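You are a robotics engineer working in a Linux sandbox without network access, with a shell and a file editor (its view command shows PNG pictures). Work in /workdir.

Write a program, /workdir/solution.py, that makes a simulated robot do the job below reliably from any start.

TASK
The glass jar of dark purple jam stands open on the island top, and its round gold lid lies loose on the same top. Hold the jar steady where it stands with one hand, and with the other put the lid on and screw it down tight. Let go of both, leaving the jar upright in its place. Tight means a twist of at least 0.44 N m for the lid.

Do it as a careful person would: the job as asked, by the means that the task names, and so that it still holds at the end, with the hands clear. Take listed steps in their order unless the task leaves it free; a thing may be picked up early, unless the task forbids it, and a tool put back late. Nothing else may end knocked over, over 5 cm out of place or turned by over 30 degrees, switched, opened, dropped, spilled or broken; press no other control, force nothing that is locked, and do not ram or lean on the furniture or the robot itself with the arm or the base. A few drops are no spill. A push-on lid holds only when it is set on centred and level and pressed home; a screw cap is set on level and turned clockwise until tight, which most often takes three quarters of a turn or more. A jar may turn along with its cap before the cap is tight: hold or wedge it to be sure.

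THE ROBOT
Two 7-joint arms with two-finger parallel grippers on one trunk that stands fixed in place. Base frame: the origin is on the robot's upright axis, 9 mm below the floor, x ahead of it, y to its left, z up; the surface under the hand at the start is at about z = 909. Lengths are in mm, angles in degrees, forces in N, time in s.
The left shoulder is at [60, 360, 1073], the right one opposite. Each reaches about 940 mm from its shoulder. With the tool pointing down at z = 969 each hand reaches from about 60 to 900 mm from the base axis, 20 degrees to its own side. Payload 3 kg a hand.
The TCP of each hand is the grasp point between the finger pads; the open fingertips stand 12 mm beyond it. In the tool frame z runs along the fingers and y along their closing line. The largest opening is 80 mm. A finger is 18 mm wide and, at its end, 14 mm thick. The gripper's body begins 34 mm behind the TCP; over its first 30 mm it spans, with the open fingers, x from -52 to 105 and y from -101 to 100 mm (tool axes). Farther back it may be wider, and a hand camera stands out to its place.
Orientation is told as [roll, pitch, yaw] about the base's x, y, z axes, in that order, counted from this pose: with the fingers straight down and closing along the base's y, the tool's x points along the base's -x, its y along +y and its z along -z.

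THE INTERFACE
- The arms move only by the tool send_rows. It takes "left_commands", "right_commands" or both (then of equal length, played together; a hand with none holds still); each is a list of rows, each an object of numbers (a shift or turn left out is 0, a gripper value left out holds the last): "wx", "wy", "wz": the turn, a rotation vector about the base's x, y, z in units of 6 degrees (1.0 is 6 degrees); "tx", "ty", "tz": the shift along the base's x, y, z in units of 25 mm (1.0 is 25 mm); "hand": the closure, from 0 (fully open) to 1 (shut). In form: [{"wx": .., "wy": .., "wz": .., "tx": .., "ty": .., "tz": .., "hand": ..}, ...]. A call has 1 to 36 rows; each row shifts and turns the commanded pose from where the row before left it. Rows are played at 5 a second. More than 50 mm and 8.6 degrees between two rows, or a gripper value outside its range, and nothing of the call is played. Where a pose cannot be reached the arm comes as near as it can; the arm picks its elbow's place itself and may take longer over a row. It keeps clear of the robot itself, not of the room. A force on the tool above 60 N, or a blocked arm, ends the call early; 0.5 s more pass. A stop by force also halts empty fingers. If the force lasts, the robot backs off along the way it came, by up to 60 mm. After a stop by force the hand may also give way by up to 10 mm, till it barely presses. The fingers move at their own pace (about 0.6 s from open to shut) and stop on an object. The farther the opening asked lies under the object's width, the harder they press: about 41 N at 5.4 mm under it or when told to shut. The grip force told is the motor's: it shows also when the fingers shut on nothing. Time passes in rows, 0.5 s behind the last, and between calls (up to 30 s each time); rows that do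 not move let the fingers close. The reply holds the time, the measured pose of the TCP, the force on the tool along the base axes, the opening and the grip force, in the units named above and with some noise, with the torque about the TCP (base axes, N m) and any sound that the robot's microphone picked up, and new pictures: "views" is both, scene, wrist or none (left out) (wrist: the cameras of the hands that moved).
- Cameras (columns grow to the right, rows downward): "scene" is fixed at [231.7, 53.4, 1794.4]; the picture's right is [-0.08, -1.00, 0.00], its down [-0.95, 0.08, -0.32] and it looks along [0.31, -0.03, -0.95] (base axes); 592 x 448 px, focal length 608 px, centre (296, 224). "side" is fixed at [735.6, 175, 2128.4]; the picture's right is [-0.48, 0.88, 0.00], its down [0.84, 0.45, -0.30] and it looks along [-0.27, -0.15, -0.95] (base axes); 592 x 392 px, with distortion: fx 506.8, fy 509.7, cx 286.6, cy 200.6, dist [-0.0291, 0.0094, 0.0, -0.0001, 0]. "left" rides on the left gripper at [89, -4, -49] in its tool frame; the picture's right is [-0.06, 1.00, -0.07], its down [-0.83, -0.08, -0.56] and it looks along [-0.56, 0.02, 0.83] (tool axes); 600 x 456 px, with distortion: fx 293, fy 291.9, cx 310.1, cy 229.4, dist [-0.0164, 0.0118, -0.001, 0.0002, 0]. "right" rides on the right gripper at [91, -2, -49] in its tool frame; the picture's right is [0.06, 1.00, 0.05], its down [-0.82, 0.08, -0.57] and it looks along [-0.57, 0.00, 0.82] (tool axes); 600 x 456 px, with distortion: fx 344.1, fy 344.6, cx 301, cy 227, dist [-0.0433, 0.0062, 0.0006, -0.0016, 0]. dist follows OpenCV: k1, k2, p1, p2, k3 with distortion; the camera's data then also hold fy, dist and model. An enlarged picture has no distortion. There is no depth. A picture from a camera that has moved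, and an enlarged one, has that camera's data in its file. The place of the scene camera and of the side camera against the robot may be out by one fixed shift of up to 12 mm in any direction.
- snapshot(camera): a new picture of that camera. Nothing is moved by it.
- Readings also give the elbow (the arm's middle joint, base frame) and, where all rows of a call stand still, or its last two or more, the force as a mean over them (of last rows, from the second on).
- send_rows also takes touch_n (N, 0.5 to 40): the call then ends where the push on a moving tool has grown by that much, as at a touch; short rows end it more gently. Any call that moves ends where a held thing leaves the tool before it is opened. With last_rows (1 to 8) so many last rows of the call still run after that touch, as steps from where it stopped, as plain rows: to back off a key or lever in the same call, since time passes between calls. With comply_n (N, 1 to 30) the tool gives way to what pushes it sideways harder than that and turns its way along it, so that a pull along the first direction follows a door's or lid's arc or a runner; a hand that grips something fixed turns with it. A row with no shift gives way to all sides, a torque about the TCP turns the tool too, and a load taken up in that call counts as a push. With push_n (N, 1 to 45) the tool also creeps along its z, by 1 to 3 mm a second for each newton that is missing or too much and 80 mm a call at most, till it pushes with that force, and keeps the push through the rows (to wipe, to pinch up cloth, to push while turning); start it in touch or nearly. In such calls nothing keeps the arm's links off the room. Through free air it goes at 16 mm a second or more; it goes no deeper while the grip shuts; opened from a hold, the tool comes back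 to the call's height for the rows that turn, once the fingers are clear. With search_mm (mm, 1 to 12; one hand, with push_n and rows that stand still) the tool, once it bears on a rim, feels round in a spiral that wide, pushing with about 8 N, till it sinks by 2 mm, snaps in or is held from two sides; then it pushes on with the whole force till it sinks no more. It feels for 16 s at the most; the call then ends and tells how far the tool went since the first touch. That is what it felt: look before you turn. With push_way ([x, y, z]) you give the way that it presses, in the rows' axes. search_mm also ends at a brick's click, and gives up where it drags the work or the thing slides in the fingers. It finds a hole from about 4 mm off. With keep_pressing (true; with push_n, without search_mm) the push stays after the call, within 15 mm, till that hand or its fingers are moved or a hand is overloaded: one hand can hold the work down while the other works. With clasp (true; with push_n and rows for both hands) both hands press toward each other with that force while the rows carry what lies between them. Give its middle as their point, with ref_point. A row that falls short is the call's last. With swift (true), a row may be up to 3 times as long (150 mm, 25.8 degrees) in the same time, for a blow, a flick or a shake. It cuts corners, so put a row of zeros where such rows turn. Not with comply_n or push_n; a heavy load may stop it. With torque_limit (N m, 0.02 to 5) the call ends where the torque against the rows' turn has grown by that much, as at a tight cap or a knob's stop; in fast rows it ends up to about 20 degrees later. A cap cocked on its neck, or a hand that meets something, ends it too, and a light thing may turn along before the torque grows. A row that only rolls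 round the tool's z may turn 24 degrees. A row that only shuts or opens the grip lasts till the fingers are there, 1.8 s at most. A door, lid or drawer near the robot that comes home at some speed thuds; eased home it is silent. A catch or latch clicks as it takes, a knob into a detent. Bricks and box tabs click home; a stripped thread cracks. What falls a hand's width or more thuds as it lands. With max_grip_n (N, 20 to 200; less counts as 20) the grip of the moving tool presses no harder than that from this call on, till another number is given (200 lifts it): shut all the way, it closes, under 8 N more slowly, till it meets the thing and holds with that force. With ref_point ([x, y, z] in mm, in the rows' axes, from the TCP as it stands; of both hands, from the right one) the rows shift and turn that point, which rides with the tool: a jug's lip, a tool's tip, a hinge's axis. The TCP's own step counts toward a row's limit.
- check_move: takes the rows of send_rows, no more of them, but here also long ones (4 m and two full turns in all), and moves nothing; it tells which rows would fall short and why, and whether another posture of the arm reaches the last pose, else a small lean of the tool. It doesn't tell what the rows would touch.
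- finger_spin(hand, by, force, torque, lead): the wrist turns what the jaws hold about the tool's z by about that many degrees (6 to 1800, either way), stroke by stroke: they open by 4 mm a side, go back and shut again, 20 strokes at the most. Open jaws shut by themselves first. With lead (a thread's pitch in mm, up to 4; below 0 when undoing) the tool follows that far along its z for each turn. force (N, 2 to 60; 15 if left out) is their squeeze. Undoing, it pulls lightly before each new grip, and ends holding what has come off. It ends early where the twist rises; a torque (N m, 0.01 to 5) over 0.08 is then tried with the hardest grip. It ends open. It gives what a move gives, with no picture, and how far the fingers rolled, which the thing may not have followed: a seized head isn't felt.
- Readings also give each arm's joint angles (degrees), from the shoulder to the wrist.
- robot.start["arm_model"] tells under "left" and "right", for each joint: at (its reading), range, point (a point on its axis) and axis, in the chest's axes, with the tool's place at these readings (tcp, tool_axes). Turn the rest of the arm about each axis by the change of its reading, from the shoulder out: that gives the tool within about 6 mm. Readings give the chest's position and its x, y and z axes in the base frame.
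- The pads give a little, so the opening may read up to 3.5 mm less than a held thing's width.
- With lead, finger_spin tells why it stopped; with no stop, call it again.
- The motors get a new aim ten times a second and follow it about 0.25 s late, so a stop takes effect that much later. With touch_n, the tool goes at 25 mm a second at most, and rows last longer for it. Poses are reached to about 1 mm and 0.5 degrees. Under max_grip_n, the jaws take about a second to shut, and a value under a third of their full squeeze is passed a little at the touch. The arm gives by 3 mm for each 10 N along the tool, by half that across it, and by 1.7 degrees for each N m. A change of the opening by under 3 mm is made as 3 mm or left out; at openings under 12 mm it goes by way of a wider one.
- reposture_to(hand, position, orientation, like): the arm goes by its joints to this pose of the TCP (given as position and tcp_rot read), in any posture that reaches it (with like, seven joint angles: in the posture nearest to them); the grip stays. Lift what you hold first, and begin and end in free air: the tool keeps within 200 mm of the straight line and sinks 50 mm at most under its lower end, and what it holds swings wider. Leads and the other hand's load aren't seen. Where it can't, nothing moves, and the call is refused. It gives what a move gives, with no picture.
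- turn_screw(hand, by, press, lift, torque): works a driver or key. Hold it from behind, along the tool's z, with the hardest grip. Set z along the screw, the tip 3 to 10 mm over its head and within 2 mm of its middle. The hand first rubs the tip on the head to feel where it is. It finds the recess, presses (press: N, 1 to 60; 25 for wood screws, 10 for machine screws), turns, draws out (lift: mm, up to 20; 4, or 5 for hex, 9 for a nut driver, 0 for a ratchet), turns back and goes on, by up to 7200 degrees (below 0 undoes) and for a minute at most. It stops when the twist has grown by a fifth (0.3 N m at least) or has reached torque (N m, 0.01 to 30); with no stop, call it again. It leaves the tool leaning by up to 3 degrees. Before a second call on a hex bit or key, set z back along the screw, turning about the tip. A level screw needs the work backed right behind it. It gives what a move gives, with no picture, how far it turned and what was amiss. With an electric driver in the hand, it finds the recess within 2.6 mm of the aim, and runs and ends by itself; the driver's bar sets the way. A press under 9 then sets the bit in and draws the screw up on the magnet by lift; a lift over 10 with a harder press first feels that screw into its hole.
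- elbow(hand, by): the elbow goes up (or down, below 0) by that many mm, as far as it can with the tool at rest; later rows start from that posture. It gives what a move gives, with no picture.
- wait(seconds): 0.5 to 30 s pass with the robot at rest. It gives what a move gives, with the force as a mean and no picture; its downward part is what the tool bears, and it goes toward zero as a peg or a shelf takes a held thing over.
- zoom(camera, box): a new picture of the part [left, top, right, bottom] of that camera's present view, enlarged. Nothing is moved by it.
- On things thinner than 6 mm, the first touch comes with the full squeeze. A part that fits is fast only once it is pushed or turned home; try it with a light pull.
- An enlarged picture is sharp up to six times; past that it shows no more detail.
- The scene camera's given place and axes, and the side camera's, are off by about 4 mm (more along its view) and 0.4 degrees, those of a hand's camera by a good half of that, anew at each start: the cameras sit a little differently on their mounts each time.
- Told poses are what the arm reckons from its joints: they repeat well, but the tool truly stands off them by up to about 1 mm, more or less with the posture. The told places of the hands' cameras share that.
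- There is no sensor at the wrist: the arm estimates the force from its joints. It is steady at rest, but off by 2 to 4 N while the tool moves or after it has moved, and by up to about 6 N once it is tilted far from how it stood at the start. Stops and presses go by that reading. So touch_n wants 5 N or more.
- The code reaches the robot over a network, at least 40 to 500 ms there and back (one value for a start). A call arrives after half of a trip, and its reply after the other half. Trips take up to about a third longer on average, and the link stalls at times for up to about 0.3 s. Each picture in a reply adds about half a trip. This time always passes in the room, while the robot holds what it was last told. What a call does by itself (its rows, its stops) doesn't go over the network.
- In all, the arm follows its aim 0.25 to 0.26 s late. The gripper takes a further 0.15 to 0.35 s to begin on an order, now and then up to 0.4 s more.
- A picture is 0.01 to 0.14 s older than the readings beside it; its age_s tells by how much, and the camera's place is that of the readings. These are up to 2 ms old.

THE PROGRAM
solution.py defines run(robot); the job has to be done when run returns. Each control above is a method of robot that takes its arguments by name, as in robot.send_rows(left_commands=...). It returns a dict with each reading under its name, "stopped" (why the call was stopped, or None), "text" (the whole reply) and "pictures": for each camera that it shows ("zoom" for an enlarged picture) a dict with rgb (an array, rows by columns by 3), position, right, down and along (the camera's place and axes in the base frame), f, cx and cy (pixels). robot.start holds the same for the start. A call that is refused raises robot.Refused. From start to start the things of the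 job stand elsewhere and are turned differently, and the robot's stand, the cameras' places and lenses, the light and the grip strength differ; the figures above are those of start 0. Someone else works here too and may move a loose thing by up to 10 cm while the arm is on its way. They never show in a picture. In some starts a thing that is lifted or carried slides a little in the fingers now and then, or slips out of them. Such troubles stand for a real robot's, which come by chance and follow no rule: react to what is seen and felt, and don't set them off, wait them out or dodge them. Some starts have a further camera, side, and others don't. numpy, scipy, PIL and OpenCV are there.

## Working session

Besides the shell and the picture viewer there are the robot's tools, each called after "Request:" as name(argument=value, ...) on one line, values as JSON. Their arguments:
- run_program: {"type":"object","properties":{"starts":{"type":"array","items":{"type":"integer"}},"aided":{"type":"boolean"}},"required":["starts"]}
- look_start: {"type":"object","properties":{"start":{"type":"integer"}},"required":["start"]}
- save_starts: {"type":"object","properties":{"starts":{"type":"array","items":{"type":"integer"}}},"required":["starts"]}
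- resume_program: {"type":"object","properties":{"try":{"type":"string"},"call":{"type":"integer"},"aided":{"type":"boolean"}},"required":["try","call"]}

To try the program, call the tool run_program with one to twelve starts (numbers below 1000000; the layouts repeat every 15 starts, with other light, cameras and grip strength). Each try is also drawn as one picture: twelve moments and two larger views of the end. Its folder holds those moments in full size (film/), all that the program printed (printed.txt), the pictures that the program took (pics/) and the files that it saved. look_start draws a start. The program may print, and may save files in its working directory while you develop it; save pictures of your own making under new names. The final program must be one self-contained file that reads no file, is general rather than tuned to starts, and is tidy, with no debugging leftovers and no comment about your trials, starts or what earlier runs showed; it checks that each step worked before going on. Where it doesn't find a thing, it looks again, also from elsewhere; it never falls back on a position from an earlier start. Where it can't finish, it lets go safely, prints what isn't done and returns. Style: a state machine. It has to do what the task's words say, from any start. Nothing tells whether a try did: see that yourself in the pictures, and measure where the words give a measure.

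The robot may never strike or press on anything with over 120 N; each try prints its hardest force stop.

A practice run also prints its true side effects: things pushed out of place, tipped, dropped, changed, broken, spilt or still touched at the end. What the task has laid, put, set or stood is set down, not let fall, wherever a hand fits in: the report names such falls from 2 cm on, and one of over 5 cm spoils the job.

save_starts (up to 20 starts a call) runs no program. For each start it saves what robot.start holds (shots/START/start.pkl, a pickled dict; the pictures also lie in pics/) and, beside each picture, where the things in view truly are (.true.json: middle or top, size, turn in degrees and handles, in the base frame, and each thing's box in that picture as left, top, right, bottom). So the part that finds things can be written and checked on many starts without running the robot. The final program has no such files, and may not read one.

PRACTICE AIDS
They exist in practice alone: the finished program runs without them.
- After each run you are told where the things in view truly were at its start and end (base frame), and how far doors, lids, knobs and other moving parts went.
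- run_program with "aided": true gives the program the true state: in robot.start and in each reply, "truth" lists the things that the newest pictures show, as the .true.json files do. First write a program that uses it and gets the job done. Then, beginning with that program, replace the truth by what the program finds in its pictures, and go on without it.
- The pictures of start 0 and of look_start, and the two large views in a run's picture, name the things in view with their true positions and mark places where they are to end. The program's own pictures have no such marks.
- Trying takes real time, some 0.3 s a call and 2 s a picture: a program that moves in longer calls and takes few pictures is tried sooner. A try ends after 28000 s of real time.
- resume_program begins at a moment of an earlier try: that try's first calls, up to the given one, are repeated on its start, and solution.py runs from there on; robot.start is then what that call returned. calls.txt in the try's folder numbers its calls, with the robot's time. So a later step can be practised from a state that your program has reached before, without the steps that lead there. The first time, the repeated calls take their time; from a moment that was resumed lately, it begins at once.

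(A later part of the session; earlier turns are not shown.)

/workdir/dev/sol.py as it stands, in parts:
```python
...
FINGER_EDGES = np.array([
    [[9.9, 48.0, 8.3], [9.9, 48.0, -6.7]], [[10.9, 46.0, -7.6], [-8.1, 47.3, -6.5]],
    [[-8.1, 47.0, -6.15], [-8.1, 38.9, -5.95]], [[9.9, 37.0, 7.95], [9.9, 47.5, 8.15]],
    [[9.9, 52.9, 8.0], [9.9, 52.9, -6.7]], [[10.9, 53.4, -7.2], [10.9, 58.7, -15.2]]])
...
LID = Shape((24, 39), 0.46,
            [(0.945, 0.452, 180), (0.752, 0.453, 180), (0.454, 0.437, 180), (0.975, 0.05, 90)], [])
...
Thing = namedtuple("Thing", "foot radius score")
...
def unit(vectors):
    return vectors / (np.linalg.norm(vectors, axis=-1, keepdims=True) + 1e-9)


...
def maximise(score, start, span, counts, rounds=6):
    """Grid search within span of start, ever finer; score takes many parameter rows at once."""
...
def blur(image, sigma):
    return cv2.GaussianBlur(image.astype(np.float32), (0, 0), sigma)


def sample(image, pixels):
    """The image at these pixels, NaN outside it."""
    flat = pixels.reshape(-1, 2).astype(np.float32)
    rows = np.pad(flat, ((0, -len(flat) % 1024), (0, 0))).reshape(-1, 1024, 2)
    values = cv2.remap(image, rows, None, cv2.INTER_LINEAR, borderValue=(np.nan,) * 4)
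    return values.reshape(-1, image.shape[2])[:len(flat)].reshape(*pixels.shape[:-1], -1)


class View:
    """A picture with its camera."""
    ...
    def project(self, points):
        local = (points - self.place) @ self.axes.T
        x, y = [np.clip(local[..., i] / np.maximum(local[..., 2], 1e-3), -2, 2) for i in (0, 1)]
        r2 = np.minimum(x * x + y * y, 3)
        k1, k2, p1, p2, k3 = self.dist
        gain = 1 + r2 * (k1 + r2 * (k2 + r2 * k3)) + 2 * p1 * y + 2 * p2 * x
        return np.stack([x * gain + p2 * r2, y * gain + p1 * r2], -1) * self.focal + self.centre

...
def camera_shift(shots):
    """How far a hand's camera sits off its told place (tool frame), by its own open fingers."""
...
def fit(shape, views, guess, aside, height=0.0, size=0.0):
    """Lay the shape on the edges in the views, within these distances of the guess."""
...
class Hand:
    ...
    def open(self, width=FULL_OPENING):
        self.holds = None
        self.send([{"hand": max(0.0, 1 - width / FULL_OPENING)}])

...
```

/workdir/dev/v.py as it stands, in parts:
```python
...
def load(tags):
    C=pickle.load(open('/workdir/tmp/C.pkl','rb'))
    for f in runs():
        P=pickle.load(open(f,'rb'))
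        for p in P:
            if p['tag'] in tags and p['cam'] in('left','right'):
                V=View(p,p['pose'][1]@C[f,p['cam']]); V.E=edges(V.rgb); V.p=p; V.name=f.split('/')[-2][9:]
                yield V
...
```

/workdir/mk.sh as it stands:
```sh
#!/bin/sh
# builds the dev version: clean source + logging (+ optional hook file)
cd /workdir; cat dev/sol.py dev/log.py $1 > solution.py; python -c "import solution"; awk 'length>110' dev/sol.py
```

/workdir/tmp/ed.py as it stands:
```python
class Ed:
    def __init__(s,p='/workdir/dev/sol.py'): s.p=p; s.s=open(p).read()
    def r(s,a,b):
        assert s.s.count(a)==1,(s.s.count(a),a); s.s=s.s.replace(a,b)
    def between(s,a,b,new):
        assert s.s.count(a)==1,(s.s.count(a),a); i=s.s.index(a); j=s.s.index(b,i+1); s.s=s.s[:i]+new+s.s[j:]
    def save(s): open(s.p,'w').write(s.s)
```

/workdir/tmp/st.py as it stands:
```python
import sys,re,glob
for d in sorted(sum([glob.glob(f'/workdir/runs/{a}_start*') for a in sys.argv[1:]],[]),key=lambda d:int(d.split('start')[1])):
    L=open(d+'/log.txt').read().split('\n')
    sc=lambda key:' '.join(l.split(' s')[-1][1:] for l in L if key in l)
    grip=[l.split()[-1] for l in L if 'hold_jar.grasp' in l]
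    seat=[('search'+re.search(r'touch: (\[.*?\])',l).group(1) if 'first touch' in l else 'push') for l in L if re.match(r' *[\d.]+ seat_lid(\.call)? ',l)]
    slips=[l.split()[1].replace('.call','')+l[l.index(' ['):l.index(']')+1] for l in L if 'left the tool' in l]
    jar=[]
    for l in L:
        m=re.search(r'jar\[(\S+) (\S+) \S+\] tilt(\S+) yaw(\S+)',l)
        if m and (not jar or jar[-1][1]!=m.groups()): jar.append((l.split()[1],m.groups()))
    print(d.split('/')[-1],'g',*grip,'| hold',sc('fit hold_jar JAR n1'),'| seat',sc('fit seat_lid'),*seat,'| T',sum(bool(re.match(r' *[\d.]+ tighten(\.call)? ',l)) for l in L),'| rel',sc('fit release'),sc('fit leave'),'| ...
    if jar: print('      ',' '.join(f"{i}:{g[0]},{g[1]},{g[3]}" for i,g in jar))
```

Request:
run_program(starts=[26,30,31,32,33,34,35,36,37,38,39,41], aided=true)

```text
start 26: the program ran to its end; ended at 213 s after 101 calls; force stops 0; side effects: none; picture: runs/025_start26/film.png
truly, at the start (base frame, mm): blueberry jam jar middle [522.0, -380.0, 908.0], turned 39.0 degrees; lid middle [624.0, 17.0, 867.0], turned -43.0 degrees; felt pad middle [702.0, -365.0, 863.0], turned -95.0 degrees; felt pad middle [715.0, -395.0, 863.0], turned -58.0 degrees; bare wooden block middle [750.0, -546.0, 879.0], turned -88.0 degrees; felt pad backing card middle [732.0, -370.0, 861.0], turned -67.0 degrees; felt pad middle [731.0, -353.0, 863.0], turned -21.0 degrees; felt pad middle [744.0, -383.0, 863.0], turned 16.0 degrees; bare wooden block middle [779.0, -450.0, 879.0], turned -66.0 degrees
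truly, at the end (base frame, mm): blueberry jam jar middle [524.0, -378.0, 908.0], turned 38.0 degrees; lid middle [524.0, -378.0, 951.0], turned 95.0 degrees
truly, parts that move: left island drawer slides from 0 (shut) to 316 (open) mm: 0 at the start, 0 to 0 on the way, 0 at the end
HOLD_JAR: the lid left the right hand
The lid went on by 272 degrees, to a twist of about 1.13 N m.

start 30: the program ran to its end; ended at 149 s after 77 calls; force stops 0; side effects: none; picture: runs/025_start30/film.png
truly, at the start (base frame, mm): blueberry jam jar middle [493.0, -34.0, 963.0], turned 61.0 degrees; lid middle [643.0, 129.0, 917.0], turned -34.0 degrees; felt pad middle [750.0, -286.0, 911.0], turned -76.0 degrees; felt pad middle [775.0, -263.0, 911.0], turned -2.0 degrees
truly, at the end (base frame, mm): blueberry jam jar middle [492.0, -34.0, 963.0], turned 60.0 degrees
truly, parts that move: left island drawer slides from 0 (shut) to 329 (open) mm: 0 at the start, 0 to 0 on the way, 0 at the end
The lid went on by 274 degrees, to a twist of about 1.10 N m.

start 31: the program ran to its end; ended at 197 s after 103 calls; force stops 0; side effects: none; picture: runs/025_start31/film.png
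truly, at the start (base frame, mm): blueberry jam jar middle [588.0, -295.0, 934.0], turned -60.0 degrees; lid middle [577.0, 167.0, 892.0], turned -123.0 degrees; rhinestone strip middle [771.0, -562.0, 887.0], turned -40.0 degrees; bare wooden block middle [794.0, -351.0, 904.0], turned -73.0 degrees; rhinestone strip middle [778.0, -553.0, 887.0], turned -40.0 degrees; rhinestone strip middle [786.0, -544.0, 887.0], turned -40.0 degrees; rhinestone strip middle [794.0, -534.0, 887.0], turned -40.0 degrees; gem backing card middle [792.0, -536.0, 886.0], turned -40.0 degrees; rhinestone strip middle [801.0, -525.0, 887.0], turned -40.0 degrees; bare wooden block middle [830.0, -414.0, 904.0], turned -92.0 degrees; jewelled tray foot middle [901.0, 103.0, 919.0], turned -76.0 degrees; felt pad middle [785.0, -224.0, 887.0], turned -80.0 degrees; felt pad middle [806.0, -250.0, 887.0], turned -43.0 degrees; small mirror tile middle [863.0, -532.0, 886.0], turned -86.0 degrees; gold paint jar middle [836.0, -642.0, 911.0], turned -78.0 degrees
truly, at the end (base frame, mm): blueberry jam jar middle [587.0, -294.0, 934.0], turned -61.0 degrees; lid middle [587.0, -294.0, 980.0], turned 37.0 degrees
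truly, parts that move: left island drawer slides from 0 (shut) to 326 (open) mm: 0 at the start, 0 to 0 on the way, 0 at the end
HOLD_JAR: the lid left the right hand
The lid went on by 276 degrees, to a twist of about 0.92 N m.

start 32: the program ran to its end; ended at 144 s after 77 calls; force stops 0; side effects: none; picture: runs/025_start32/film.png
truly, at the start (base frame, mm): blueberry jam jar middle [755.0, -102.0, 944.0], turned -129.0 degrees; bare wooden block middle [831.0, -286.0, 915.0], turned -92.0 degrees; bare wooden block middle [809.0, -391.0, 915.0], turned -148.0 degrees; felt pad middle [820.0, -174.0, 898.0], turned -83.0 degrees; felt pad middle [840.0, -201.0, 898.0], turned -46.0 degrees; lid middle [584.0, 142.0, 903.0], turned -82.0 degrees; felt pad backing card middle [852.0, -172.0, 897.0], turned -55.0 degrees; felt pad middle [847.0, -155.0, 898.0], turned -9.0 degrees; felt pad middle [866.0, -183.0, 898.0], turned 28.0 degrees; small mirror tile middle [920.0, -321.0, 900.0], turned -98.0 degrees; small mirror tile middle [919.0, -370.0, 897.0], turned -77.0 degrees; rhinestone strip middle [885.0, -442.0, 898.0], turned -85.0 degrees; rhinestone strip middle [897.0, -441.0, 898.0], turned -85.0 degrees; rhinestone strip middle [909.0, -440.0, 898.0], turned -85.0 degrees; small mirror tile middle [956.0, -349.0, 897.0], turned 12.0 degrees
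truly, at the end (base frame, mm): blueberry jam jar middle [755.0, -102.0, 944.0], turned -131.0 degrees
truly, parts that move: left island drawer slides from 0 (shut) to 324 (open) mm: 0 at the start, 0 to 0 on the way, 0 at the end
The lid went on by 275 degrees, to a twist of about 0.97 N m.

start 33: the program ran to its end; ended at 164 s after 78 calls; force stops 0; side effects: none; picture: runs/025_start33/film.png
truly, at the start (base frame, mm): blueberry jam jar middle [687.0, 93.0, 958.0], turned -95.0 degrees; lid middle [568.0, 170.0, 915.0], turned -126.0 degrees
truly, at the end (base frame, mm): blueberry jam jar middle [688.0, 93.0, 958.0], turned -96.0 degrees
truly, parts that move: left island drawer slides from 0 (shut) to 331 (open) mm: 0 at the start, 0 to 0 on the way, 0 at the end
The lid went on by 274 degrees, to a twist of about 1.07 N m.

start 34: the program ran to its end; ended at 185 s after 82 calls; force stops 0; side effects: none; picture: runs/025_start34/film.png
truly, at the start (base frame, mm): blueberry jam jar middle [676.0, -191.0, 907.0], turned -158.0 degrees; felt pad middle [669.0, -314.0, 859.0], turned -73.0 degrees; lid middle [694.0, 58.0, 864.0], turned -49.0 degrees; felt pad middle [691.0, -291.0, 859.0], turned 1.0 degrees; felt pad middle [692.0, -337.0, 859.0], turned -36.0 degrees; felt pad backing card middle [699.0, -307.0, 857.0], turned -45.0 degrees; felt pad middle [714.0, -314.0, 859.0], turned 38.0 degrees; bare wooden block middle [713.0, -495.0, 875.0], turned -96.0 degrees; bare wooden block middle [794.0, -357.0, 875.0], turned -74.0 degrees; small mirror tile middle [758.0, -433.0, 860.0], turned -75.0 degrees; small mirror tile middle [758.0, -433.0, 857.0], turned -72.0 degrees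; small mirror tile middle [759.0, -433.0, 859.0], turned -68.0 degrees
truly, at the end (base frame, mm): blueberry jam jar middle [679.0, -190.0, 907.0], turned -158.0 degrees
truly, parts that move: left island drawer slides from 0 (shut) to 316 (open) mm: 0 at the start, 0 to 0 on the way, 0 at the end
The lid went on by 287 degrees, to a twist of about 1.17 N m.

start 35: the program ran to its end; ended at 152 s after 84 calls; force stops 0; side effects: none; picture: runs/025_start35/film.png
truly, at the start (base frame, mm): blueberry jam jar middle [683.0, -15.0, 1014.0], turned -107.0 degrees; lid middle [721.0, 126.0, 966.0], turned -98.0 degrees; felt pad middle [806.0, -278.0, 960.0], turned -63.0 degrees; felt pad middle [825.0, -249.0, 960.0], turned 11.0 degrees; felt pad backing card middle [837.0, -264.0, 959.0], turned -35.0 degrees; felt pad middle [835.0, -298.0, 960.0], turned -26.0 degrees; felt pad middle [855.0, -269.0, 960.0], turned 48.0 degrees; bare wooden block middle [841.0, -407.0, 979.0], turned -67.0 degrees
truly, at the end (base frame, mm): blueberry jam jar middle [683.0, -15.0, 1014.0], turned -107.0 degrees
truly, parts that move: left island drawer slides from 0 (shut) to 349 (open) mm: 0 at the start, 0 to 0 on the way, 0 at the end
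The lid went on by 273 degrees, to a twist of about 0.98 N m.

start 36: the program ran to its end; ended at 151 s after 81 calls; force stops 0; side effects: none; picture: runs/025_start36/film.png
truly, at the start (base frame, mm): blueberry jam jar middle [680.0, -93.0, 925.0], turned -89.0 degrees; lid middle [660.0, 132.0, 885.0], turned -39.0 degrees; jewelled tray foot middle [956.0, 137.0, 912.0], turned -75.0 degrees; felt pad middle [996.0, 147.0, 895.0], turned 114.0 degrees; felt pad middle [812.0, -206.0, 880.0], turned -88.0 degrees; felt pad middle [829.0, -235.0, 880.0], turned -51.0 degrees
truly, at the end (base frame, mm): blueberry jam jar middle [679.0, -94.0, 925.0], turned -90.0 degrees
truly, parts that move: left island drawer slides from 0 (shut) to 321 (open) mm: 0 at the start, 0 to 0 on the way, 0 at the end
The lid went on by 273 degrees, to a twist of about 0.92 N m.

start 37: the program ran to its end; ended at 233 s after 103 calls; force stops 0; side effects: none; picture: runs/025_start37/film.png
truly, at the start (base frame, mm): blueberry jam jar middle [754.0, -110.0, 1011.0], turned 141.0 degrees; lid middle [663.0, 201.0, 962.0], turned -107.0 degrees; felt pad middle [766.0, -256.0, 957.0], turned -128.0 degrees; felt pad middle [792.0, -231.0, 957.0], turned -165.0 degrees; felt pad middle [790.0, -281.0, 957.0], turned -54.0 degrees; felt pad backing card middle [799.0, -264.0, 955.0], turned -137.0 degrees; felt pad middle [816.0, -256.0, 957.0], turned -91.0 degrees; bare wooden block middle [770.0, -443.0, 975.0], turned -155.0 degrees
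truly, at the end (base frame, mm): blueberry jam jar middle [754.0, -109.0, 1011.0], turned 140.0 degrees
truly, parts that move: left island drawer slides from 0 (shut) to 351 (open) mm: 0 at the start, 0 to 0 on the way, 0 at the end
The lid went on by 274 degrees, to a twist of about 1.09 N m.

start 38: the program ran to its end; ended at 166 s after 82 calls; force stops 0; side effects: none; picture: runs/025_start38/film.png
truly, at the start (base frame, mm): blueberry jam jar middle [700.0, -50.0, 1011.0], turned 148.0 degrees; lid middle [600.0, 191.0, 961.0], turned -62.0 degrees; bare wooden block middle [798.0, -329.0, 973.0], turned -56.0 degrees; felt pad middle [796.0, -221.0, 955.0], turned -101.0 degrees; felt pad middle [808.0, -187.0, 955.0], turned -138.0 degrees; felt pad middle [829.0, -233.0, 955.0], turned -27.0 degrees; felt pad backing card middle [829.0, -213.0, 953.0], turned -110.0 degrees; felt pad middle [841.0, -199.0, 955.0], turned -64.0 degrees; bare wooden block middle [812.0, -462.0, 973.0], turned -63.0 degrees
truly, at the end (base frame, mm): blueberry jam jar middle [699.0, -50.0, 1011.0], turned 147.0 degrees
truly, parts that move: left island drawer slides from 0 (shut) to 352 (open) mm: 0 at the start, 0 to 0 on the way, 0 at the end
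The lid went on by 277 degrees, to a twist of about 0.98 N m.

start 39: the program ran to its end; ended at 146 s after 80 calls; force stops 0; side effects: none; picture: runs/025_start39/film.png
truly, at the start (base frame, mm): blueberry jam jar middle [542.0, 160.0, 906.0], turned 100.0 degrees; felt pad middle [755.0, -113.0, 857.0], turned -122.0 degrees; felt pad middle [752.0, -146.0, 857.0], turned -85.0 degrees; lid middle [689.0, 247.0, 862.0], turned -74.0 degrees; felt pad middle [786.0, -116.0, 857.0], turned -48.0 degrees; felt pad backing card middle [780.0, -131.0, 855.0], turned -94.0 degrees; felt pad middle [784.0, -148.0, 857.0], turned -11.0 degrees; left island drawer middle [686.0, 42.0, 708.0], slid to 0.0 (shut 0.0, open 315.0)
truly, at the end (base frame, mm): blueberry jam jar middle [543.0, 161.0, 906.0], turned 99.0 degrees
truly, parts that move: left island drawer slides from 0 (shut) to 315 (open) mm: 0 at the start, 0 to 0 on the way, 0 at the end
The lid went on by 274 degrees, to a twist of about 1.07 N m.

start 41: the program ran to its end; ended at 198 s after 98 calls; force stops 0; side effects: none; picture: runs/025_start41/film.png
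truly, at the start (base frame, mm): blueberry jam jar middle [522.0, -380.0, 908.0], turned 39.0 degrees; lid middle [624.0, 17.0, 867.0], turned -43.0 degrees; jewelled tray foot middle [922.0, -26.0, 894.0], turned -82.0 degrees
truly, at the end (base frame, mm): blueberry jam jar middle [519.0, -377.0, 908.0], turned 31.0 degrees; lid middle [519.0, -377.0, 951.0], turned 120.0 degrees
truly, parts that move: left island drawer slides from 0 (shut) to 316 (open) mm: 0 at the start, 0 to 0 on the way, 0 at the end
HOLD_JAR: the lid left the right hand
The lid went on by 277 degrees, to a twist of about 0.93 N m.
```

```bash
cd /workdir; cat >> tmp/st.py <<'EOF'
    import pickle
    Q=pickle.load(open(d+'/Q.pkl','rb')); T=Q[-1]['truth']
    if 'lid' in T and 'jar' in T: print('       lid-jar',[a-b for a,b in zip(T['lid']['centre'][:2],T['jar']['centre'][:2])],'lidtop-jartop',T['lid']['foot_top_z'][1]-T['jar']['foot_top_z'][1],'tilt',T['lid']['tilt'])
EOF
python tmp/st.py 025; grep -h "found LID\|stand_by" runs/025_start{26,31,41,37}/log.txt | cut -c1-110; grep -A40 "screw.turn.*torque grew" runs/025_start34/log.txt | cut -c1-130 | grep -v regrip
```

```text
025_start26 g 67 | hold .80 .84 .80 .58 | seat .63 | T 3 | rel .69 .71 .90  | hold_jar.stand_by.go [610.6 -43.3 997.4]
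       0:522,-380,39 14:523,-378,38 15:524,-378,38
       lid-jar [0.0, 0.0] lidtop-jartop 3.0 tilt 0
025_start30 g 33 | hold .80 .81 .78 .59 | seat .59 | T 3 | rel .68 .55 .99  |
       0:493,-34,61 7:492,-34,61 9:493,-34,61 10:492,-34,60
       lid-jar [0.0, 0.0] lidtop-jartop 3.0 tilt 0
025_start31 g 44 | hold .92 .81 .79 .77 | seat .66 push search[-1.1, 1.5, -7.0] | T 4 | rel .73 .64 .84  | hold_jar.stand_by.go [575.4 77.9 1024.2]
       0:588,-295,-60 11:587,-295,-60 14:587,-294,-61
       lid-jar [0.0, 0.0] lidtop-jartop 3.0 tilt 0
025_start32 g 33 | hold .86 .79 .86 .69 | seat .64 | T 3 | rel .74 .68 .98  |
       0:755,-102,-129 10:755,-102,-130 11:755,-102,-131
       lid-jar [0.0, 0.0] lidtop-jartop 4.0 tilt 0
025_start33 g 53 | hold .90 .86 .83 .67 | seat .64 | T 3 | rel .69 .63 .98  |
       0:687,93,-95 7:688,93,-95 10:688,93,-96
       lid-jar [0.0, 0.0] lidtop-jartop 4.0 tilt 0
025_start34 g 63 | hold .89 .83 .84 .60 | seat .51 push search[-2.0, -1.6, -6.9] | T 3 | rel .72 .71 .98  |
       0:676,-191,-158 7:677,-191,-158 8:676,-191,-158 10:679,-190,-158
       lid-jar [0.0, 0.0] lidtop-jartop 3.0 tilt 0
025_start35 g 65 | hold .88 .82 .83 .56 | seat .64 | T 9 | rel .64 .67 .99  |
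       0:683,-15,-107 7:682,-15,-107 10:683,-15,-107
       lid-jar [0.0, 0.0] lidtop-jartop 4.0 tilt 0
025_start36 g 54 | hold .89 .88 .88 .46 | seat .66 | T 3 | rel .73 .74 .98  |
       0:680,-93,-89 7:679,-93,-89 10:679,-94,-90
       lid-jar [0.0, 0.0] lidtop-jartop 4.0 tilt 0
025_start37 g 64 | hold .86 .85 .81 .45 | seat .60 | T 3 | rel .55 .60 .99  |
       0:754,-110,141 14:754,-109,140
       lid-jar [0.0, 0.0] lidtop-jartop 4.0 tilt 0
025_start38 g 67 | hold .87 .84 .79 .54 | seat .58 | T 5 | rel .57 .62 .98  |
       0:700,-50,148 10:699,-50,147
       lid-jar [0.0, 0.0] lidtop-jartop 4.0 tilt 0
025_start39 g 43 | hold .83 .81 .82 .73 | seat .62 push | T 3 | rel .71 .69 .99  |
       0:542,160,100 7:543,160,100 8:542,160,100 9:543,160,100 10:543,161,99
       lid-jar [0.0, 0.0] lidtop-jartop 4.0 tilt 0
025_start41 g 65 | hold .78 .76 .74 .40 | seat .57 | T 5 | rel .58 .61 .76  | hold_jar.stand_by.go [628.7 -106.3 997.2]
       0:522,-380,39 11:520,-379,39 14:519,-377,31
       lid-jar [0.0, 0.0] lidtop-jartop 4.0 tilt 0
       found LID [629.2 21.1 856.2] r27.6 s0.85
  38.0 hold_jar.stand_by.go R [610.6 -43.3 997.4] [0.1 0.0 54.9] F[-2 -1 -1] Mz -0.21 0.13 w0.7 0 stopped in r
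       found LID [613.2 -27.4 857.4] r28.5 s0.79
  87.0 hold_jar.stand_by.go R [640.2 -498.0 997.8] [0.0 0.0 61.6] F[-1 1 -0] Mz -0.14 0.18 w53.6 65
 201.4 leave.withdraw.stand_by.go R [637.0 -498.9 997.5] [-0.1 -0.1 61.9] F[-0 -0 -0] Mz -0.01 0.29 w79.9 0
       found LID [585.1 173.1 873.8] r27.3 s0.72
  36.5 hold_jar.stand_by.go R [575.4 77.9 1024.2] [-0.2 0.2 68.2] F[-2 -1 1] Mz 0.02 -0.05 w3.6 0 heard: thud 
       found LID [613.6 98.2 882.4] r29.2 s0.77
  81.7 hold_jar.stand_by.go R [743.2 -366.4 1025.0] [-0.1 0.0 83.7] F[-1 0 0] Mz 0.03 -0.04 w56.1 43
 186.1 leave.withdraw.stand_by.go R [741.7 -366.2 1025.9] [0.0 0.3 83.7] F[-2 -1 -0] Mz -0.09 0.07 w79.5 0
       found LID [627.9 21.3 853.6] r28.7 s0.74
  35.0 hold_jar.stand_by.go R [628.7 -106.3 997.2] [0.1 -0.2 60.5] F[1 0 0] Mz -0.24 0.1 w40.1 0 heard: thud s
       found LID [631.3 -73.3 854.8] r28.6 s0.69
  81.4 hold_jar.stand_by.go R [615.8 -475.3 996.8] [0.3 -0.2 61.7] F[2 0 -1] Mz -0.25 0.16 w54.4 66
 187.7 leave.withdraw.stand_by.go R [522.8 -507.4 998.3] [0.1 -0.2 62.2] F[0 1 0] Mz -0.26 0.39 w79.9 0
       found LID [662.5 201.6 957.0] r33.2 s0.81
       found LID [615.4 162.0 956.6] r33.6 s0.85
  99.0 hold_jar.stand_by.go R [640.3 -169.1 1105.5] [-0.2 0.1 100.9] F[0 1 1] Mz -0.04 -0.04 w65.0 64
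 222.0 leave.withdraw.stand_by.go R [640.2 -172.1 1109.1] [-0.1 -0.2 101.3] F[0 2 1] Mz 0.0 0.07 w80.0 0
 137.3 screw.turn R [677.8 -193.5 961.9] [0.2 0.2 105.4] F[-1 -0 1] Mz 0.13 -0.05 w57.8 63 stopped in row 16 (right hand): the tor
 144.2 tighten R [679.4 -193.7 962.3] [-0.1 0.0 127.4] F[-0 -1 0] Mz 0.53 -0.28 w58.0 63
 146.1 tighten R [679.1 -193.5 962.3] [-0.2 0.0 126.5] F[-1 -0 0] Mz 0.93 -0.74 w58.0 63
 148.0 tighten R [679.0 -193.2 962.2] [-0.1 0.0 125.8] F[-4 -1 0] Mz 1.32 -1.08 w58.0 63
 155.0 release.leave_jar.open L [675.9 -175.6 919.2] [-149.4 89.7 -57.4] F[2 -0 4] Mz 0.06 0.09 w80.0 0
 157.7 release.leave_jar L [676.0 -176.1 912.7] [-12.5 88.6 79.5] F[0 -2 4] Mz 0.35 0.06 w80.0 0
 160.1 release.leave_jar.go L [674.4 -146.3 913.1] [-13.2 88.6 78.9] F[1 2 2] Mz 0.08 0.06 w80.0 0
       pic 10 left jar[679 -190 907] tilt0 yaw-158 lid[679 -190 953] tilt0 yaw111
       fit release.leave_jar JAR n1 [679.0 -186.5 861.0] r33.8 s0.72
 162.9 release.leave_jar.go L [671.6 -103.1 912.9] [-12.8 88.7 79.3] F[1 -1 2] Mz 0.21 0.07 w80.0 0
 164.4 release.open R [679.5 -193.6 961.8] [0.2 -0.2 93.2] F[-1 -0 0] Mz 0.07 0.2 w80.0 0
 166.2 release.rise_to.go R [679.1 -193.5 982.4] [0.2 -0.2 93.2] F[-1 -1 -1] Mz -0.1 0.23 w80.0 0
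 167.5 release.rise_to.go R [679.0 -193.5 999.7] [0.2 -0.2 93.2] F[-0 -1 2] Mz -0.01 0.12 w80.0 0
       pic 11 left jar[679 -190 907] tilt0 yaw-158 lid[679 -190 953] tilt0 yaw111
       fit release JAR n1 [678.9 -185.0 861.0] r33.8 s0.71
       pic 12 right jar[679 -190 907] tilt0 yaw-158 lid[679 -190 953] tilt0 yaw111
       fit release LID n1 [682.1 -191.0 946.2] r30.1 s0.98
 170.1 leave.withdraw.open R [679.0 -193.5 999.6] [0.2 -0.2 93.2] F[-0 -1 1] Mz -0.02 0.11 w80.0 0
 171.2 leave.withdraw.leave_jar.open L [671.7 -103.3 912.9] [-12.7 88.7 79.3] F[1 -1 2] Mz 0.12 -0.04 w80.0 0
 173.7 leave.withdraw.stand_by.go R [559.4 -240.2 1000.7] [-0.1 0.0 93.2] F[2 1 1] Mz 0.12 0.14 w80.0 0
 176.0 leave.withdraw.go L [673.5 -51.8 1048.6] [-8.4 88.5 83.7] F[1 0 4] Mz 0.1 0.26 w80.0 0
 181.3 leave.withdraw.park.go L [349.4 500.1 1301.4] [-0.1 0.0 0.2] F[2 -1 0] Mz -0.05 0.14 w80.0 0
 185.2 leave.withdraw.park.go R [349.8 -499.9 1299.7] [0.1 0.0 -0.1] F[1 0 1] Mz 0.08 0.0 w80.0 0
```

```bash
cd /workdir; cat > tmp/cal.py <<'EOF'
import sys,glob,pickle; sys.path.insert(0,'/workdir/dev')
from sol import *
np.set_printoptions(precision=1,suppress=True)
for d in sorted(sum([glob.glob(f'/workdir/runs/{a}_start*') for a in sys.argv[1:]],[]),key=lambda d:int(d.split('start')[1])):
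    Q=pickle.load(open(d+'/Q.pkl','rb')); out=[]
    for cam in('left','right'):
        q=[p for p in Q if p['cam']==cam]; used=[p['shift'] for p in q if p['shift'] is not None][0]
        op=[p for p in q if p['tag'].startswith(('survey','take_lid','shift_lid','release'))]
        sh=camera_shift([(View(p),*p['pose']) for p in op[:5]])
        out+= [cam[0],used,'d',sh-used]
    p=Q[-1]; T=p['truth']['lid']; true=np.array([*T['centre'][:2],T['foot_top_z'][0]])
    t=fit(LID,[View(p,p['pose'][1]@p['shift'])],Thing(true,T['size'][0]/2,0),6)
    print(d.split('start')[1],*out,'| err',p['cam'][0],((t.foot-true)@p['pose'][1])[:2])
EOF
python tmp/cal.py 015 025
```

```text
18 l [-0.2 -0.2 -1.2] d [-0.1  0.1  0.3] r [-2.3  2.9  5.3] d [ 0.1  0.  -0.2] | err r [ 0.  -0.9]
19 l [-0.9 -1.1  0.2] d [ 0.  -0.1 -0.2] r [ 2.9  1.3 -3.1] d [ 0.  -0.1 -0.1] | err l [ 0. -0.]
20 l [-1.3 -0.9  3.5] d [0.1 0.  0. ] r [-0.9  0.3 -0.5] d [ 0.  -0.1  0.3] | err r [0.  1.6]
21 l [-1.8 -0.3  2.3] d [0.1 0.1 0. ] r [0.3 0.6 1.3] d [ 0.3 -0.  -0.2] | err l [ 0. -1.]
22 l [-1.6 -0.8  4.6] d [-0.3  0.2  0.1] r [-0.9  0.2 -3.4] d [-0.3  0.   0.2] | err l [ 0.  -1.3]
23 l [-1.4  0.3  1. ] d [ 0.  -0.1  0.1] r [2.3 1.7 1.5] d [-0.1  0.2  0.2] | err l [0.  1.4]
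24 l [ 0.  -1.2  2.7] d [-0.1  0.2 -0.1] r [-0.9  1.8  0.3] d [-0.3  0.1  0.4] | err r [-0.  -0.1]
25 l [-0.9  0.6 -3.1] d [ 0.2 -0.3  0.1] r [ 4.   2.4 -3.9] d [ 0.2 -0.1  0. ] | err r [ 0. -1.]
26 l [ 1.4 -1.2  0.9] d [ 0.2  0.4 -0.1] r [-2.4 -0.1  5.5] d [ 0.1  0.1 -0.2] | err l [ 0.  -0.8]
26 l [ 1.5 -1.2  1. ] d [0.  0.2 0.1] r [-1.9  0.2  5.4] d [-0.1 -0.1  0. ] | err r [0.9 0.2]
27 l [-3.2 -1.4 -0.5] d [ 0.  -0.  -0.1] r [ 2.1 -0.1 -2.1] d [ 0.1 -0.1  0.1] | err l [ 0.  -0.6]
28 l [ 1.6 -0.7 -3.2] d [-0.1 -0.1  0.1] r [2.6 2.6 0.2] d [-0.  -0.1  0.2] | err l [ 0.  -1.6]
29 l [ 0.8  0.7 -4.5] d [-0. -0.  0.] r [-2.9  0.6 -2.7] d [-0.3 -0.1 -0. ] | err l [ 0.  -0.4]
30 l [ 1.4  1.  -2.9] d [-0.2 -0.1  0. ] r [ 0.   3.9 -1.1] d [-0.1 -0.1 -0.1] | err r [0.8 0.3]
31 l [ 2.1 -1.4 -1.8] d [ 0.1  0.1 -0.2] r [1.5 2.6 1.5] d [-0.1 -0.  -0.1] | err r [ 0.3 -0.1]
32 l [-0.3 -0.6  0.5] d [-0.1 -0.   0.1] r [ 0.2  0.7 -1.9] d [ 0.  -0.1  0.2] | err r [ 0.6 -0. ]
33 l [ 0.3  1.  -4.2] d [ 0.   0.1 -0.1] r [-1.7 -1.7  0.3] d [ 0.4 -0.2  0.2] | err l [-0.4 -0.1]
34 l [ 4.8 -0.5 -4.1] d [-0.2  0.2  0.2] r [ 5.1 -0.1 -0.1] d [-4.1  2.3  2.5] | err r [ 1.5 -2.6]
35 l [ 1.  -2.1 -1.8] d [-0.2  0.   0.1] r [0.9 1.1 1.9] d [0.2 0.1 0. ] | err l [-0.  -0.6]
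36 l [ 2.   0.3 -3.9] d [0.  0.2 0.1] r [ 1.4  1.5 -4.1] d [ 0.1  0.2 -0.1] | err r [0.2 0.2]
37 l [-0.9 -2.6  0.2] d [ 0.2  0.  -0.1] r [-2.2  1.4  3. ] d [ 0.   0.  -0.1] | err r [0.3 0.5]
38 l [-1.1 -0.1 -0.5] d [ 0.1 -0.1  0.2] r [ 2.5 -1.  -1.6] d [-0.1  0.1 -0.1] | err r [-0.3 -0.3]
39 l [-1.3 -0.1  2.6] d [0.1 0.1 0.2] r [ 0.3 -0.6  1.6] d [ 0.1  0.  -0. ] | err l [-0.9 -0.1]
41 l [ 6.9  3.  -4.3] d [-3.9 -2.4  2.4] r [ 4.7  0.6 -6. ] d [ 0.3  0.1 -0.3] | err r [0.6 0.2]
```

```bash
cd /workdir; cat > tmp/cal2.py <<'EOF'
import sys,glob,pickle; sys.path.insert(0,'/workdir/dev')
from sol import *
rows=[]
for d,cam,good in(('025_start34','right',[1.0,2.2,2.4]),('025_start41','left',[3,.6,-1.9])):
    Q=pickle.load(open(f'runs/{d}/Q.pkl','rb')); q=[p for p in Q if p['cam']==cam]; used=q[1]['shift']; p=q[0]
    K=3; im=cv2.resize(p['rgb'],None,fx=K,fy=K,interpolation=cv2.INTER_CUBIC); im=(255*(im/255)**.6).astype(np.uint8)
    pos,ax=p['pose']; E=np.concatenate([FINGER_EDGES,FINGER_EDGES*[1,-1,1]])@ax.T+pos
    row=[]
    for sh,c in((used,(255,0,0)),(np.array(good),(0,255,0))):
        j=im.copy(); P=(View(p,ax@sh).project(E)+.5)*K-.5
        for a,b in P: cv2.line(j,tuple(a.round().astype(int)),tuple(b.round().astype(int)),c,1)
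        j=np.pad(j,((0,300),(0,0),(0,0)))
        for F in(P[:6],P[6:]):
            x,y=F.reshape(-1,2).mean(0).astype(int); row.append(j[y-170:y+170,x-170:x+170])
    rows.append(np.hstack(row))
cv2.imwrite('tmp/a.jpg',np.vstack(rows)[:,:,::-1])
EOF
python tmp/cal2.py
```

```text
(no output)
```

View /workdir/tmp/a.jpg

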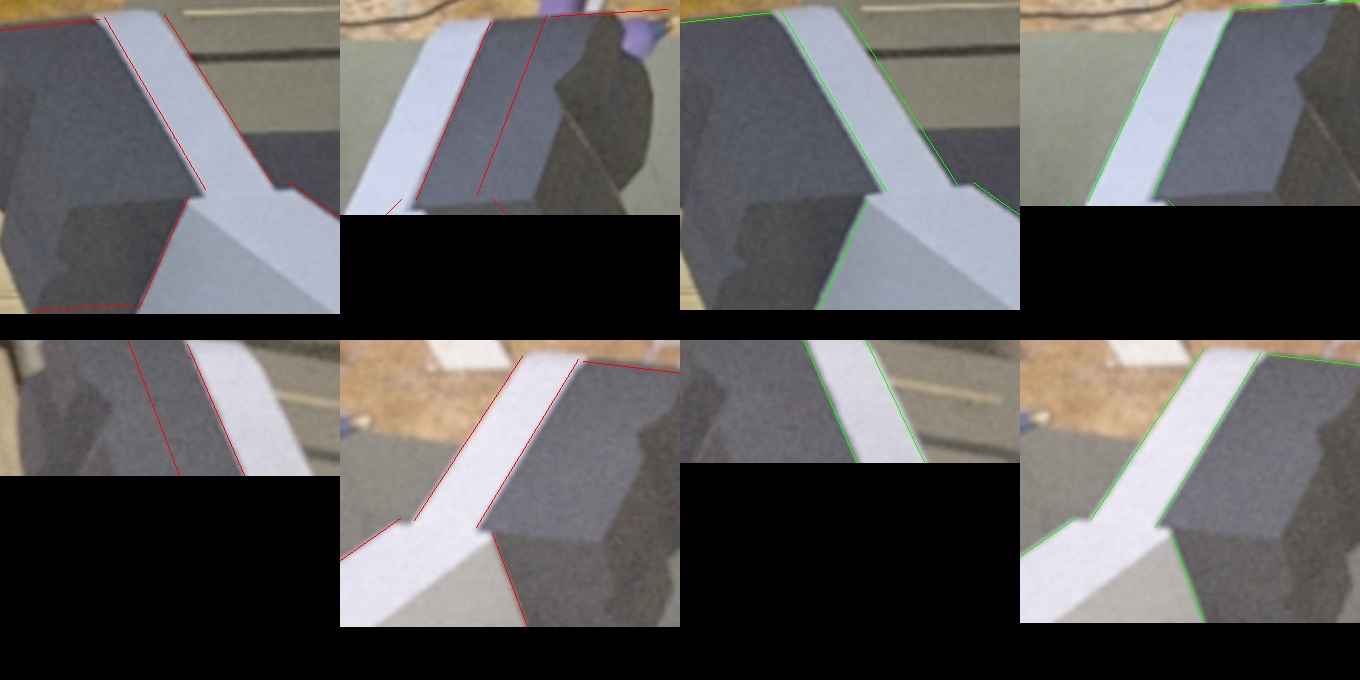

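```bash
cd /workdir; cat > tmp/cal3.py <<'EOF'
import sys,glob,pickle,time; sys.path.insert(0,'/workdir/dev')
from sol import *
np.set_printoptions(precision=1,suppress=True,linewidth=150)
D=[]
for d in sorted(glob.glob('runs/0[12]5_start*')+glob.glob('runs/014_start*')):
    Q=pickle.load(open(d+'/Q.pkl','rb'))
    for cam in('left','right'):
        op=[p for p in Q if p['cam']==cam and p['tag'].startswith(('survey','take_lid','shift_lid','release'))][:5]
        shots=[(View(p),*p['pose']) for p in op]
        D.append((d,cam,[{k:v for k,v in p.items()} for p in op],camera_shift(shots)))
pickle.dump(D,open('tmp/cal.pkl','wb'))
edges=np.concatenate([FINGER_EDGES,(FINGER_EDGES*[1,-1,1])[:,::-1]])
points=edges[:,:1]+(edges[:,1:]-edges[:,:1])*np.linspace(.15,.85,8)[:,None]
S=[]
for d,cam,op,ref in D:
    p=op[0]; v=View(p); pos,ax=p['pose']; tone=np.sqrt(blur(v.rgb,.7))
    px=v.project((points-ref)@ax.T+pos); ac=unit(px[...,-1:,::-1]-px[...,:1,::-1])*[1,-1]
    S.append(np.nanmean((sample(tone,px+ac)-sample(tone,px-ac)).mean(-1),-1))
S=np.array(S); print(np.nanpercentile(S,[0,10,50,90,100],axis=0)); print(np.isnan(S).mean(0))
EOF
python tmp/cal3.py 2>&1 | grep -v Warn
```

```text
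  S.append(np.nanmean((sample(tone,px+ac)-sample(tone,px-ac)).mean(-1),-1))
[[ 1.2 -0.1 -0.3 -0.3 -4.6 -4.2 -0.  -0.   0.2  0.2 -3.1 -3.7]
 [ 2.1  1.1  0.8  0.6 -2.5 -3.   2.1  1.3  1.3  1.  -2.  -2.6]
 [ 3.1  2.2  2.6  1.6 -1.5 -2.   3.2  2.2  2.2  1.9 -1.4 -1.3]
 [ 3.7  3.   3.6  3.  -0.9 -0.7  3.8  2.9  3.6  2.9 -0.5 -0.6]
 [ 4.2  3.8  4.8  4.  -0.1  0.2  4.1  3.5  5.   3.8  3.2 -0. ]]
[0.  0.1 0.2 0.  0.  0.1 0.  0.  0.1 0.  0.  0.1]
```

```bash
cd /workdir; cat > tmp/cal4.py <<'EOF'
import sys,glob,pickle,time; sys.path.insert(0,'/workdir/dev')
from sol import *
np.set_printoptions(precision=1,suppress=True,linewidth=150)
D=pickle.load(open('tmp/cal.pkl','rb'))
FE=FINGER_EDGES.copy(); FE[4:]=FE[4:,::-1]
def new(shots):
    edges=np.concatenate([FE,FE[:,::-1]*[1,-1,1]])
    points=edges[:,:1]+(edges[:,1:]-edges[:,:1])*np.linspace(.15,.85,8)[:,None]
    def contrast(shifts):
        total=0
        for view,position,axes in shots:
            tone=np.sqrt(blur(view.rgb,1.0))
            pixels=view.project((points-shifts[:,None,None])@axes.T+position)
            across=unit(pixels[...,-1:,::-1]-pixels[...,:1,::-1])*[1,-1]
            step=np.nan_to_num(sample(tone,pixels+across)-sample(tone,pixels-across))
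            total=total+np.arcsinh(step.mean((-1,-2))).mean(-1)
        return total
    return maximise(contrast,[0,0,0],[9,9,9],19)[0]
E={'old':[],'new':[]}
for d,cam,op,ref in D:
    for p in (op[0],op[-1]):
        s=[(View(p),*p['pose'])]
        for k,f in(('old',camera_shift),('new',new)):
            e=f(s)-ref; E[k].append(e)
            if np.linalg.norm(e)>1.5: print(k,d,cam,p['tag'],e)
for k in E: n=np.linalg.norm(E[k],axis=1); print(k,len(n),np.percentile(n,[50,90,99,100]),np.median(E[k],0))
EOF
python tmp/cal4.py 2>&1 | grep -v Warn
```

```text
old runs/014_start8 right survey.look [-3.9  2.3  2.6]
new runs/014_start8 right survey.look [-3.9  2.3  2.6]
old runs/014_start8 right release.look [-3.7  2.4  2.7]
new runs/014_start8 right release.look [-3.7  2.4  2.7]
old runs/015_start18 left survey.look.picture.call [ 4.2  2.3 -2.9]
old runs/025_start34 right survey.look [ 4.1 -2.1 -2.5]
old runs/025_start36 left release.look [ 4.   2.5 -2.3]
old runs/025_start41 left survey.look [ 3.9  2.4 -2.7]
old runs/025_start41 left release.look [-3.9 -2.4  2.4]
old 112 [0.3 0.6 5.4 5.6] [ 0.   0.  -0.1]
new 112 [0.3 0.5 4.6 5.3] [ 0.1  0.  -0. ]
```

```bash
cd /workdir; PYTHONPATH=tmp python - <<'EOF'
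from ed import Ed
e=Ed()
e.r('''# Sharp edges of one fully open finger as its own camera sees them (tool frame).''','''# Sharp edges of one fully open finger (tool frame); in its camera all are lighter on the same side.''')
e.r('''[[9.9, 52.9, 8.0], [9.9, 52.9, -6.7]], [[10.9, 53.4, -7.2], [10.9, 58.7, -15.2]]])''','''[[9.9, 52.9, -6.7], [9.9, 52.9, 8.0]], [[10.9, 58.7, -15.2], [10.9, 53.4, -7.2]]])''')
e.r("FINGER_EDGES * [1, -1, 1]])","FINGER_EDGES[:, ::-1] * [1, -1, 1]])")
e.r("tone = np.sqrt(blur(view.rgb, 0.7))","tone = np.sqrt(blur(view.rgb, 1))")
e.r("np.sqrt(np.linalg.norm(step.mean(-2), axis=-1) + 0.1).mean(-1)","np.arcsinh(step.mean((-1, -2))).mean(-1)")
e.save()
EOF
python - <<'EOF'
import pickle
print([r.round(1) for d,c,o,r in pickle.load(open('/workdir/tmp/cal.pkl','rb')) if d.endswith('014_start8')])
EOF
echo survey; grep -h "found LID" runs/0{14,15,25}_start*/log.txt | sed 's/.* s//' | sort | tr '\n' ' '; echo; echo close;  grep -h "pick_up LID n1" runs/0{14,15,25}_start*/log.txt | sed 's/.* s//' | sort | head -20| tr '\n' ' '; echo; echo jar; grep -h "found JAR" runs/0{14,15,25}_start*/log.txt | sed 's/.* s//' | sort | tr '\n' ' '; ./mk.sh
```

```text
[array([-1.9, -2.4, -0.5]), array([ 4.5, -0.8, -4.6])]
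survey
0.69 0.72 0.74 0.75 0.76 0.76 0.76 0.77 0.77 0.78 0.78 0.79 0.79 0.79 0.79 0.79 0.80 0.80 0.81 0.81 0.81 0.81 0.82 0.82 0.82 0.82 0.83 0.83 0.83 0.83 0.85 0.85 0.85 0.85 0.85 0.85 0.86 0.87 0.90 
close
0.66 0.68 0.69 0.69 0.69 0.70 0.72 0.72 0.72 0.73 0.73 0.73 0.73 0.73 0.73 0.75 0.76 0.76 0.76 0.77 
jar
0.52 0.53 0.59 0.59 0.61 0.61 0.63 0.64 0.66 0.67 0.68 0.71 0.72 0.72 0.72 0.73 0.74 0.75 0.75 0.76 0.76 0.77 0.78 0.78 0.78 0.78 0.80 0.80 0.80 0.80 0.81 0.81 0.81 0.82 0.82 0.82 0.82 0.83 0.86 
```

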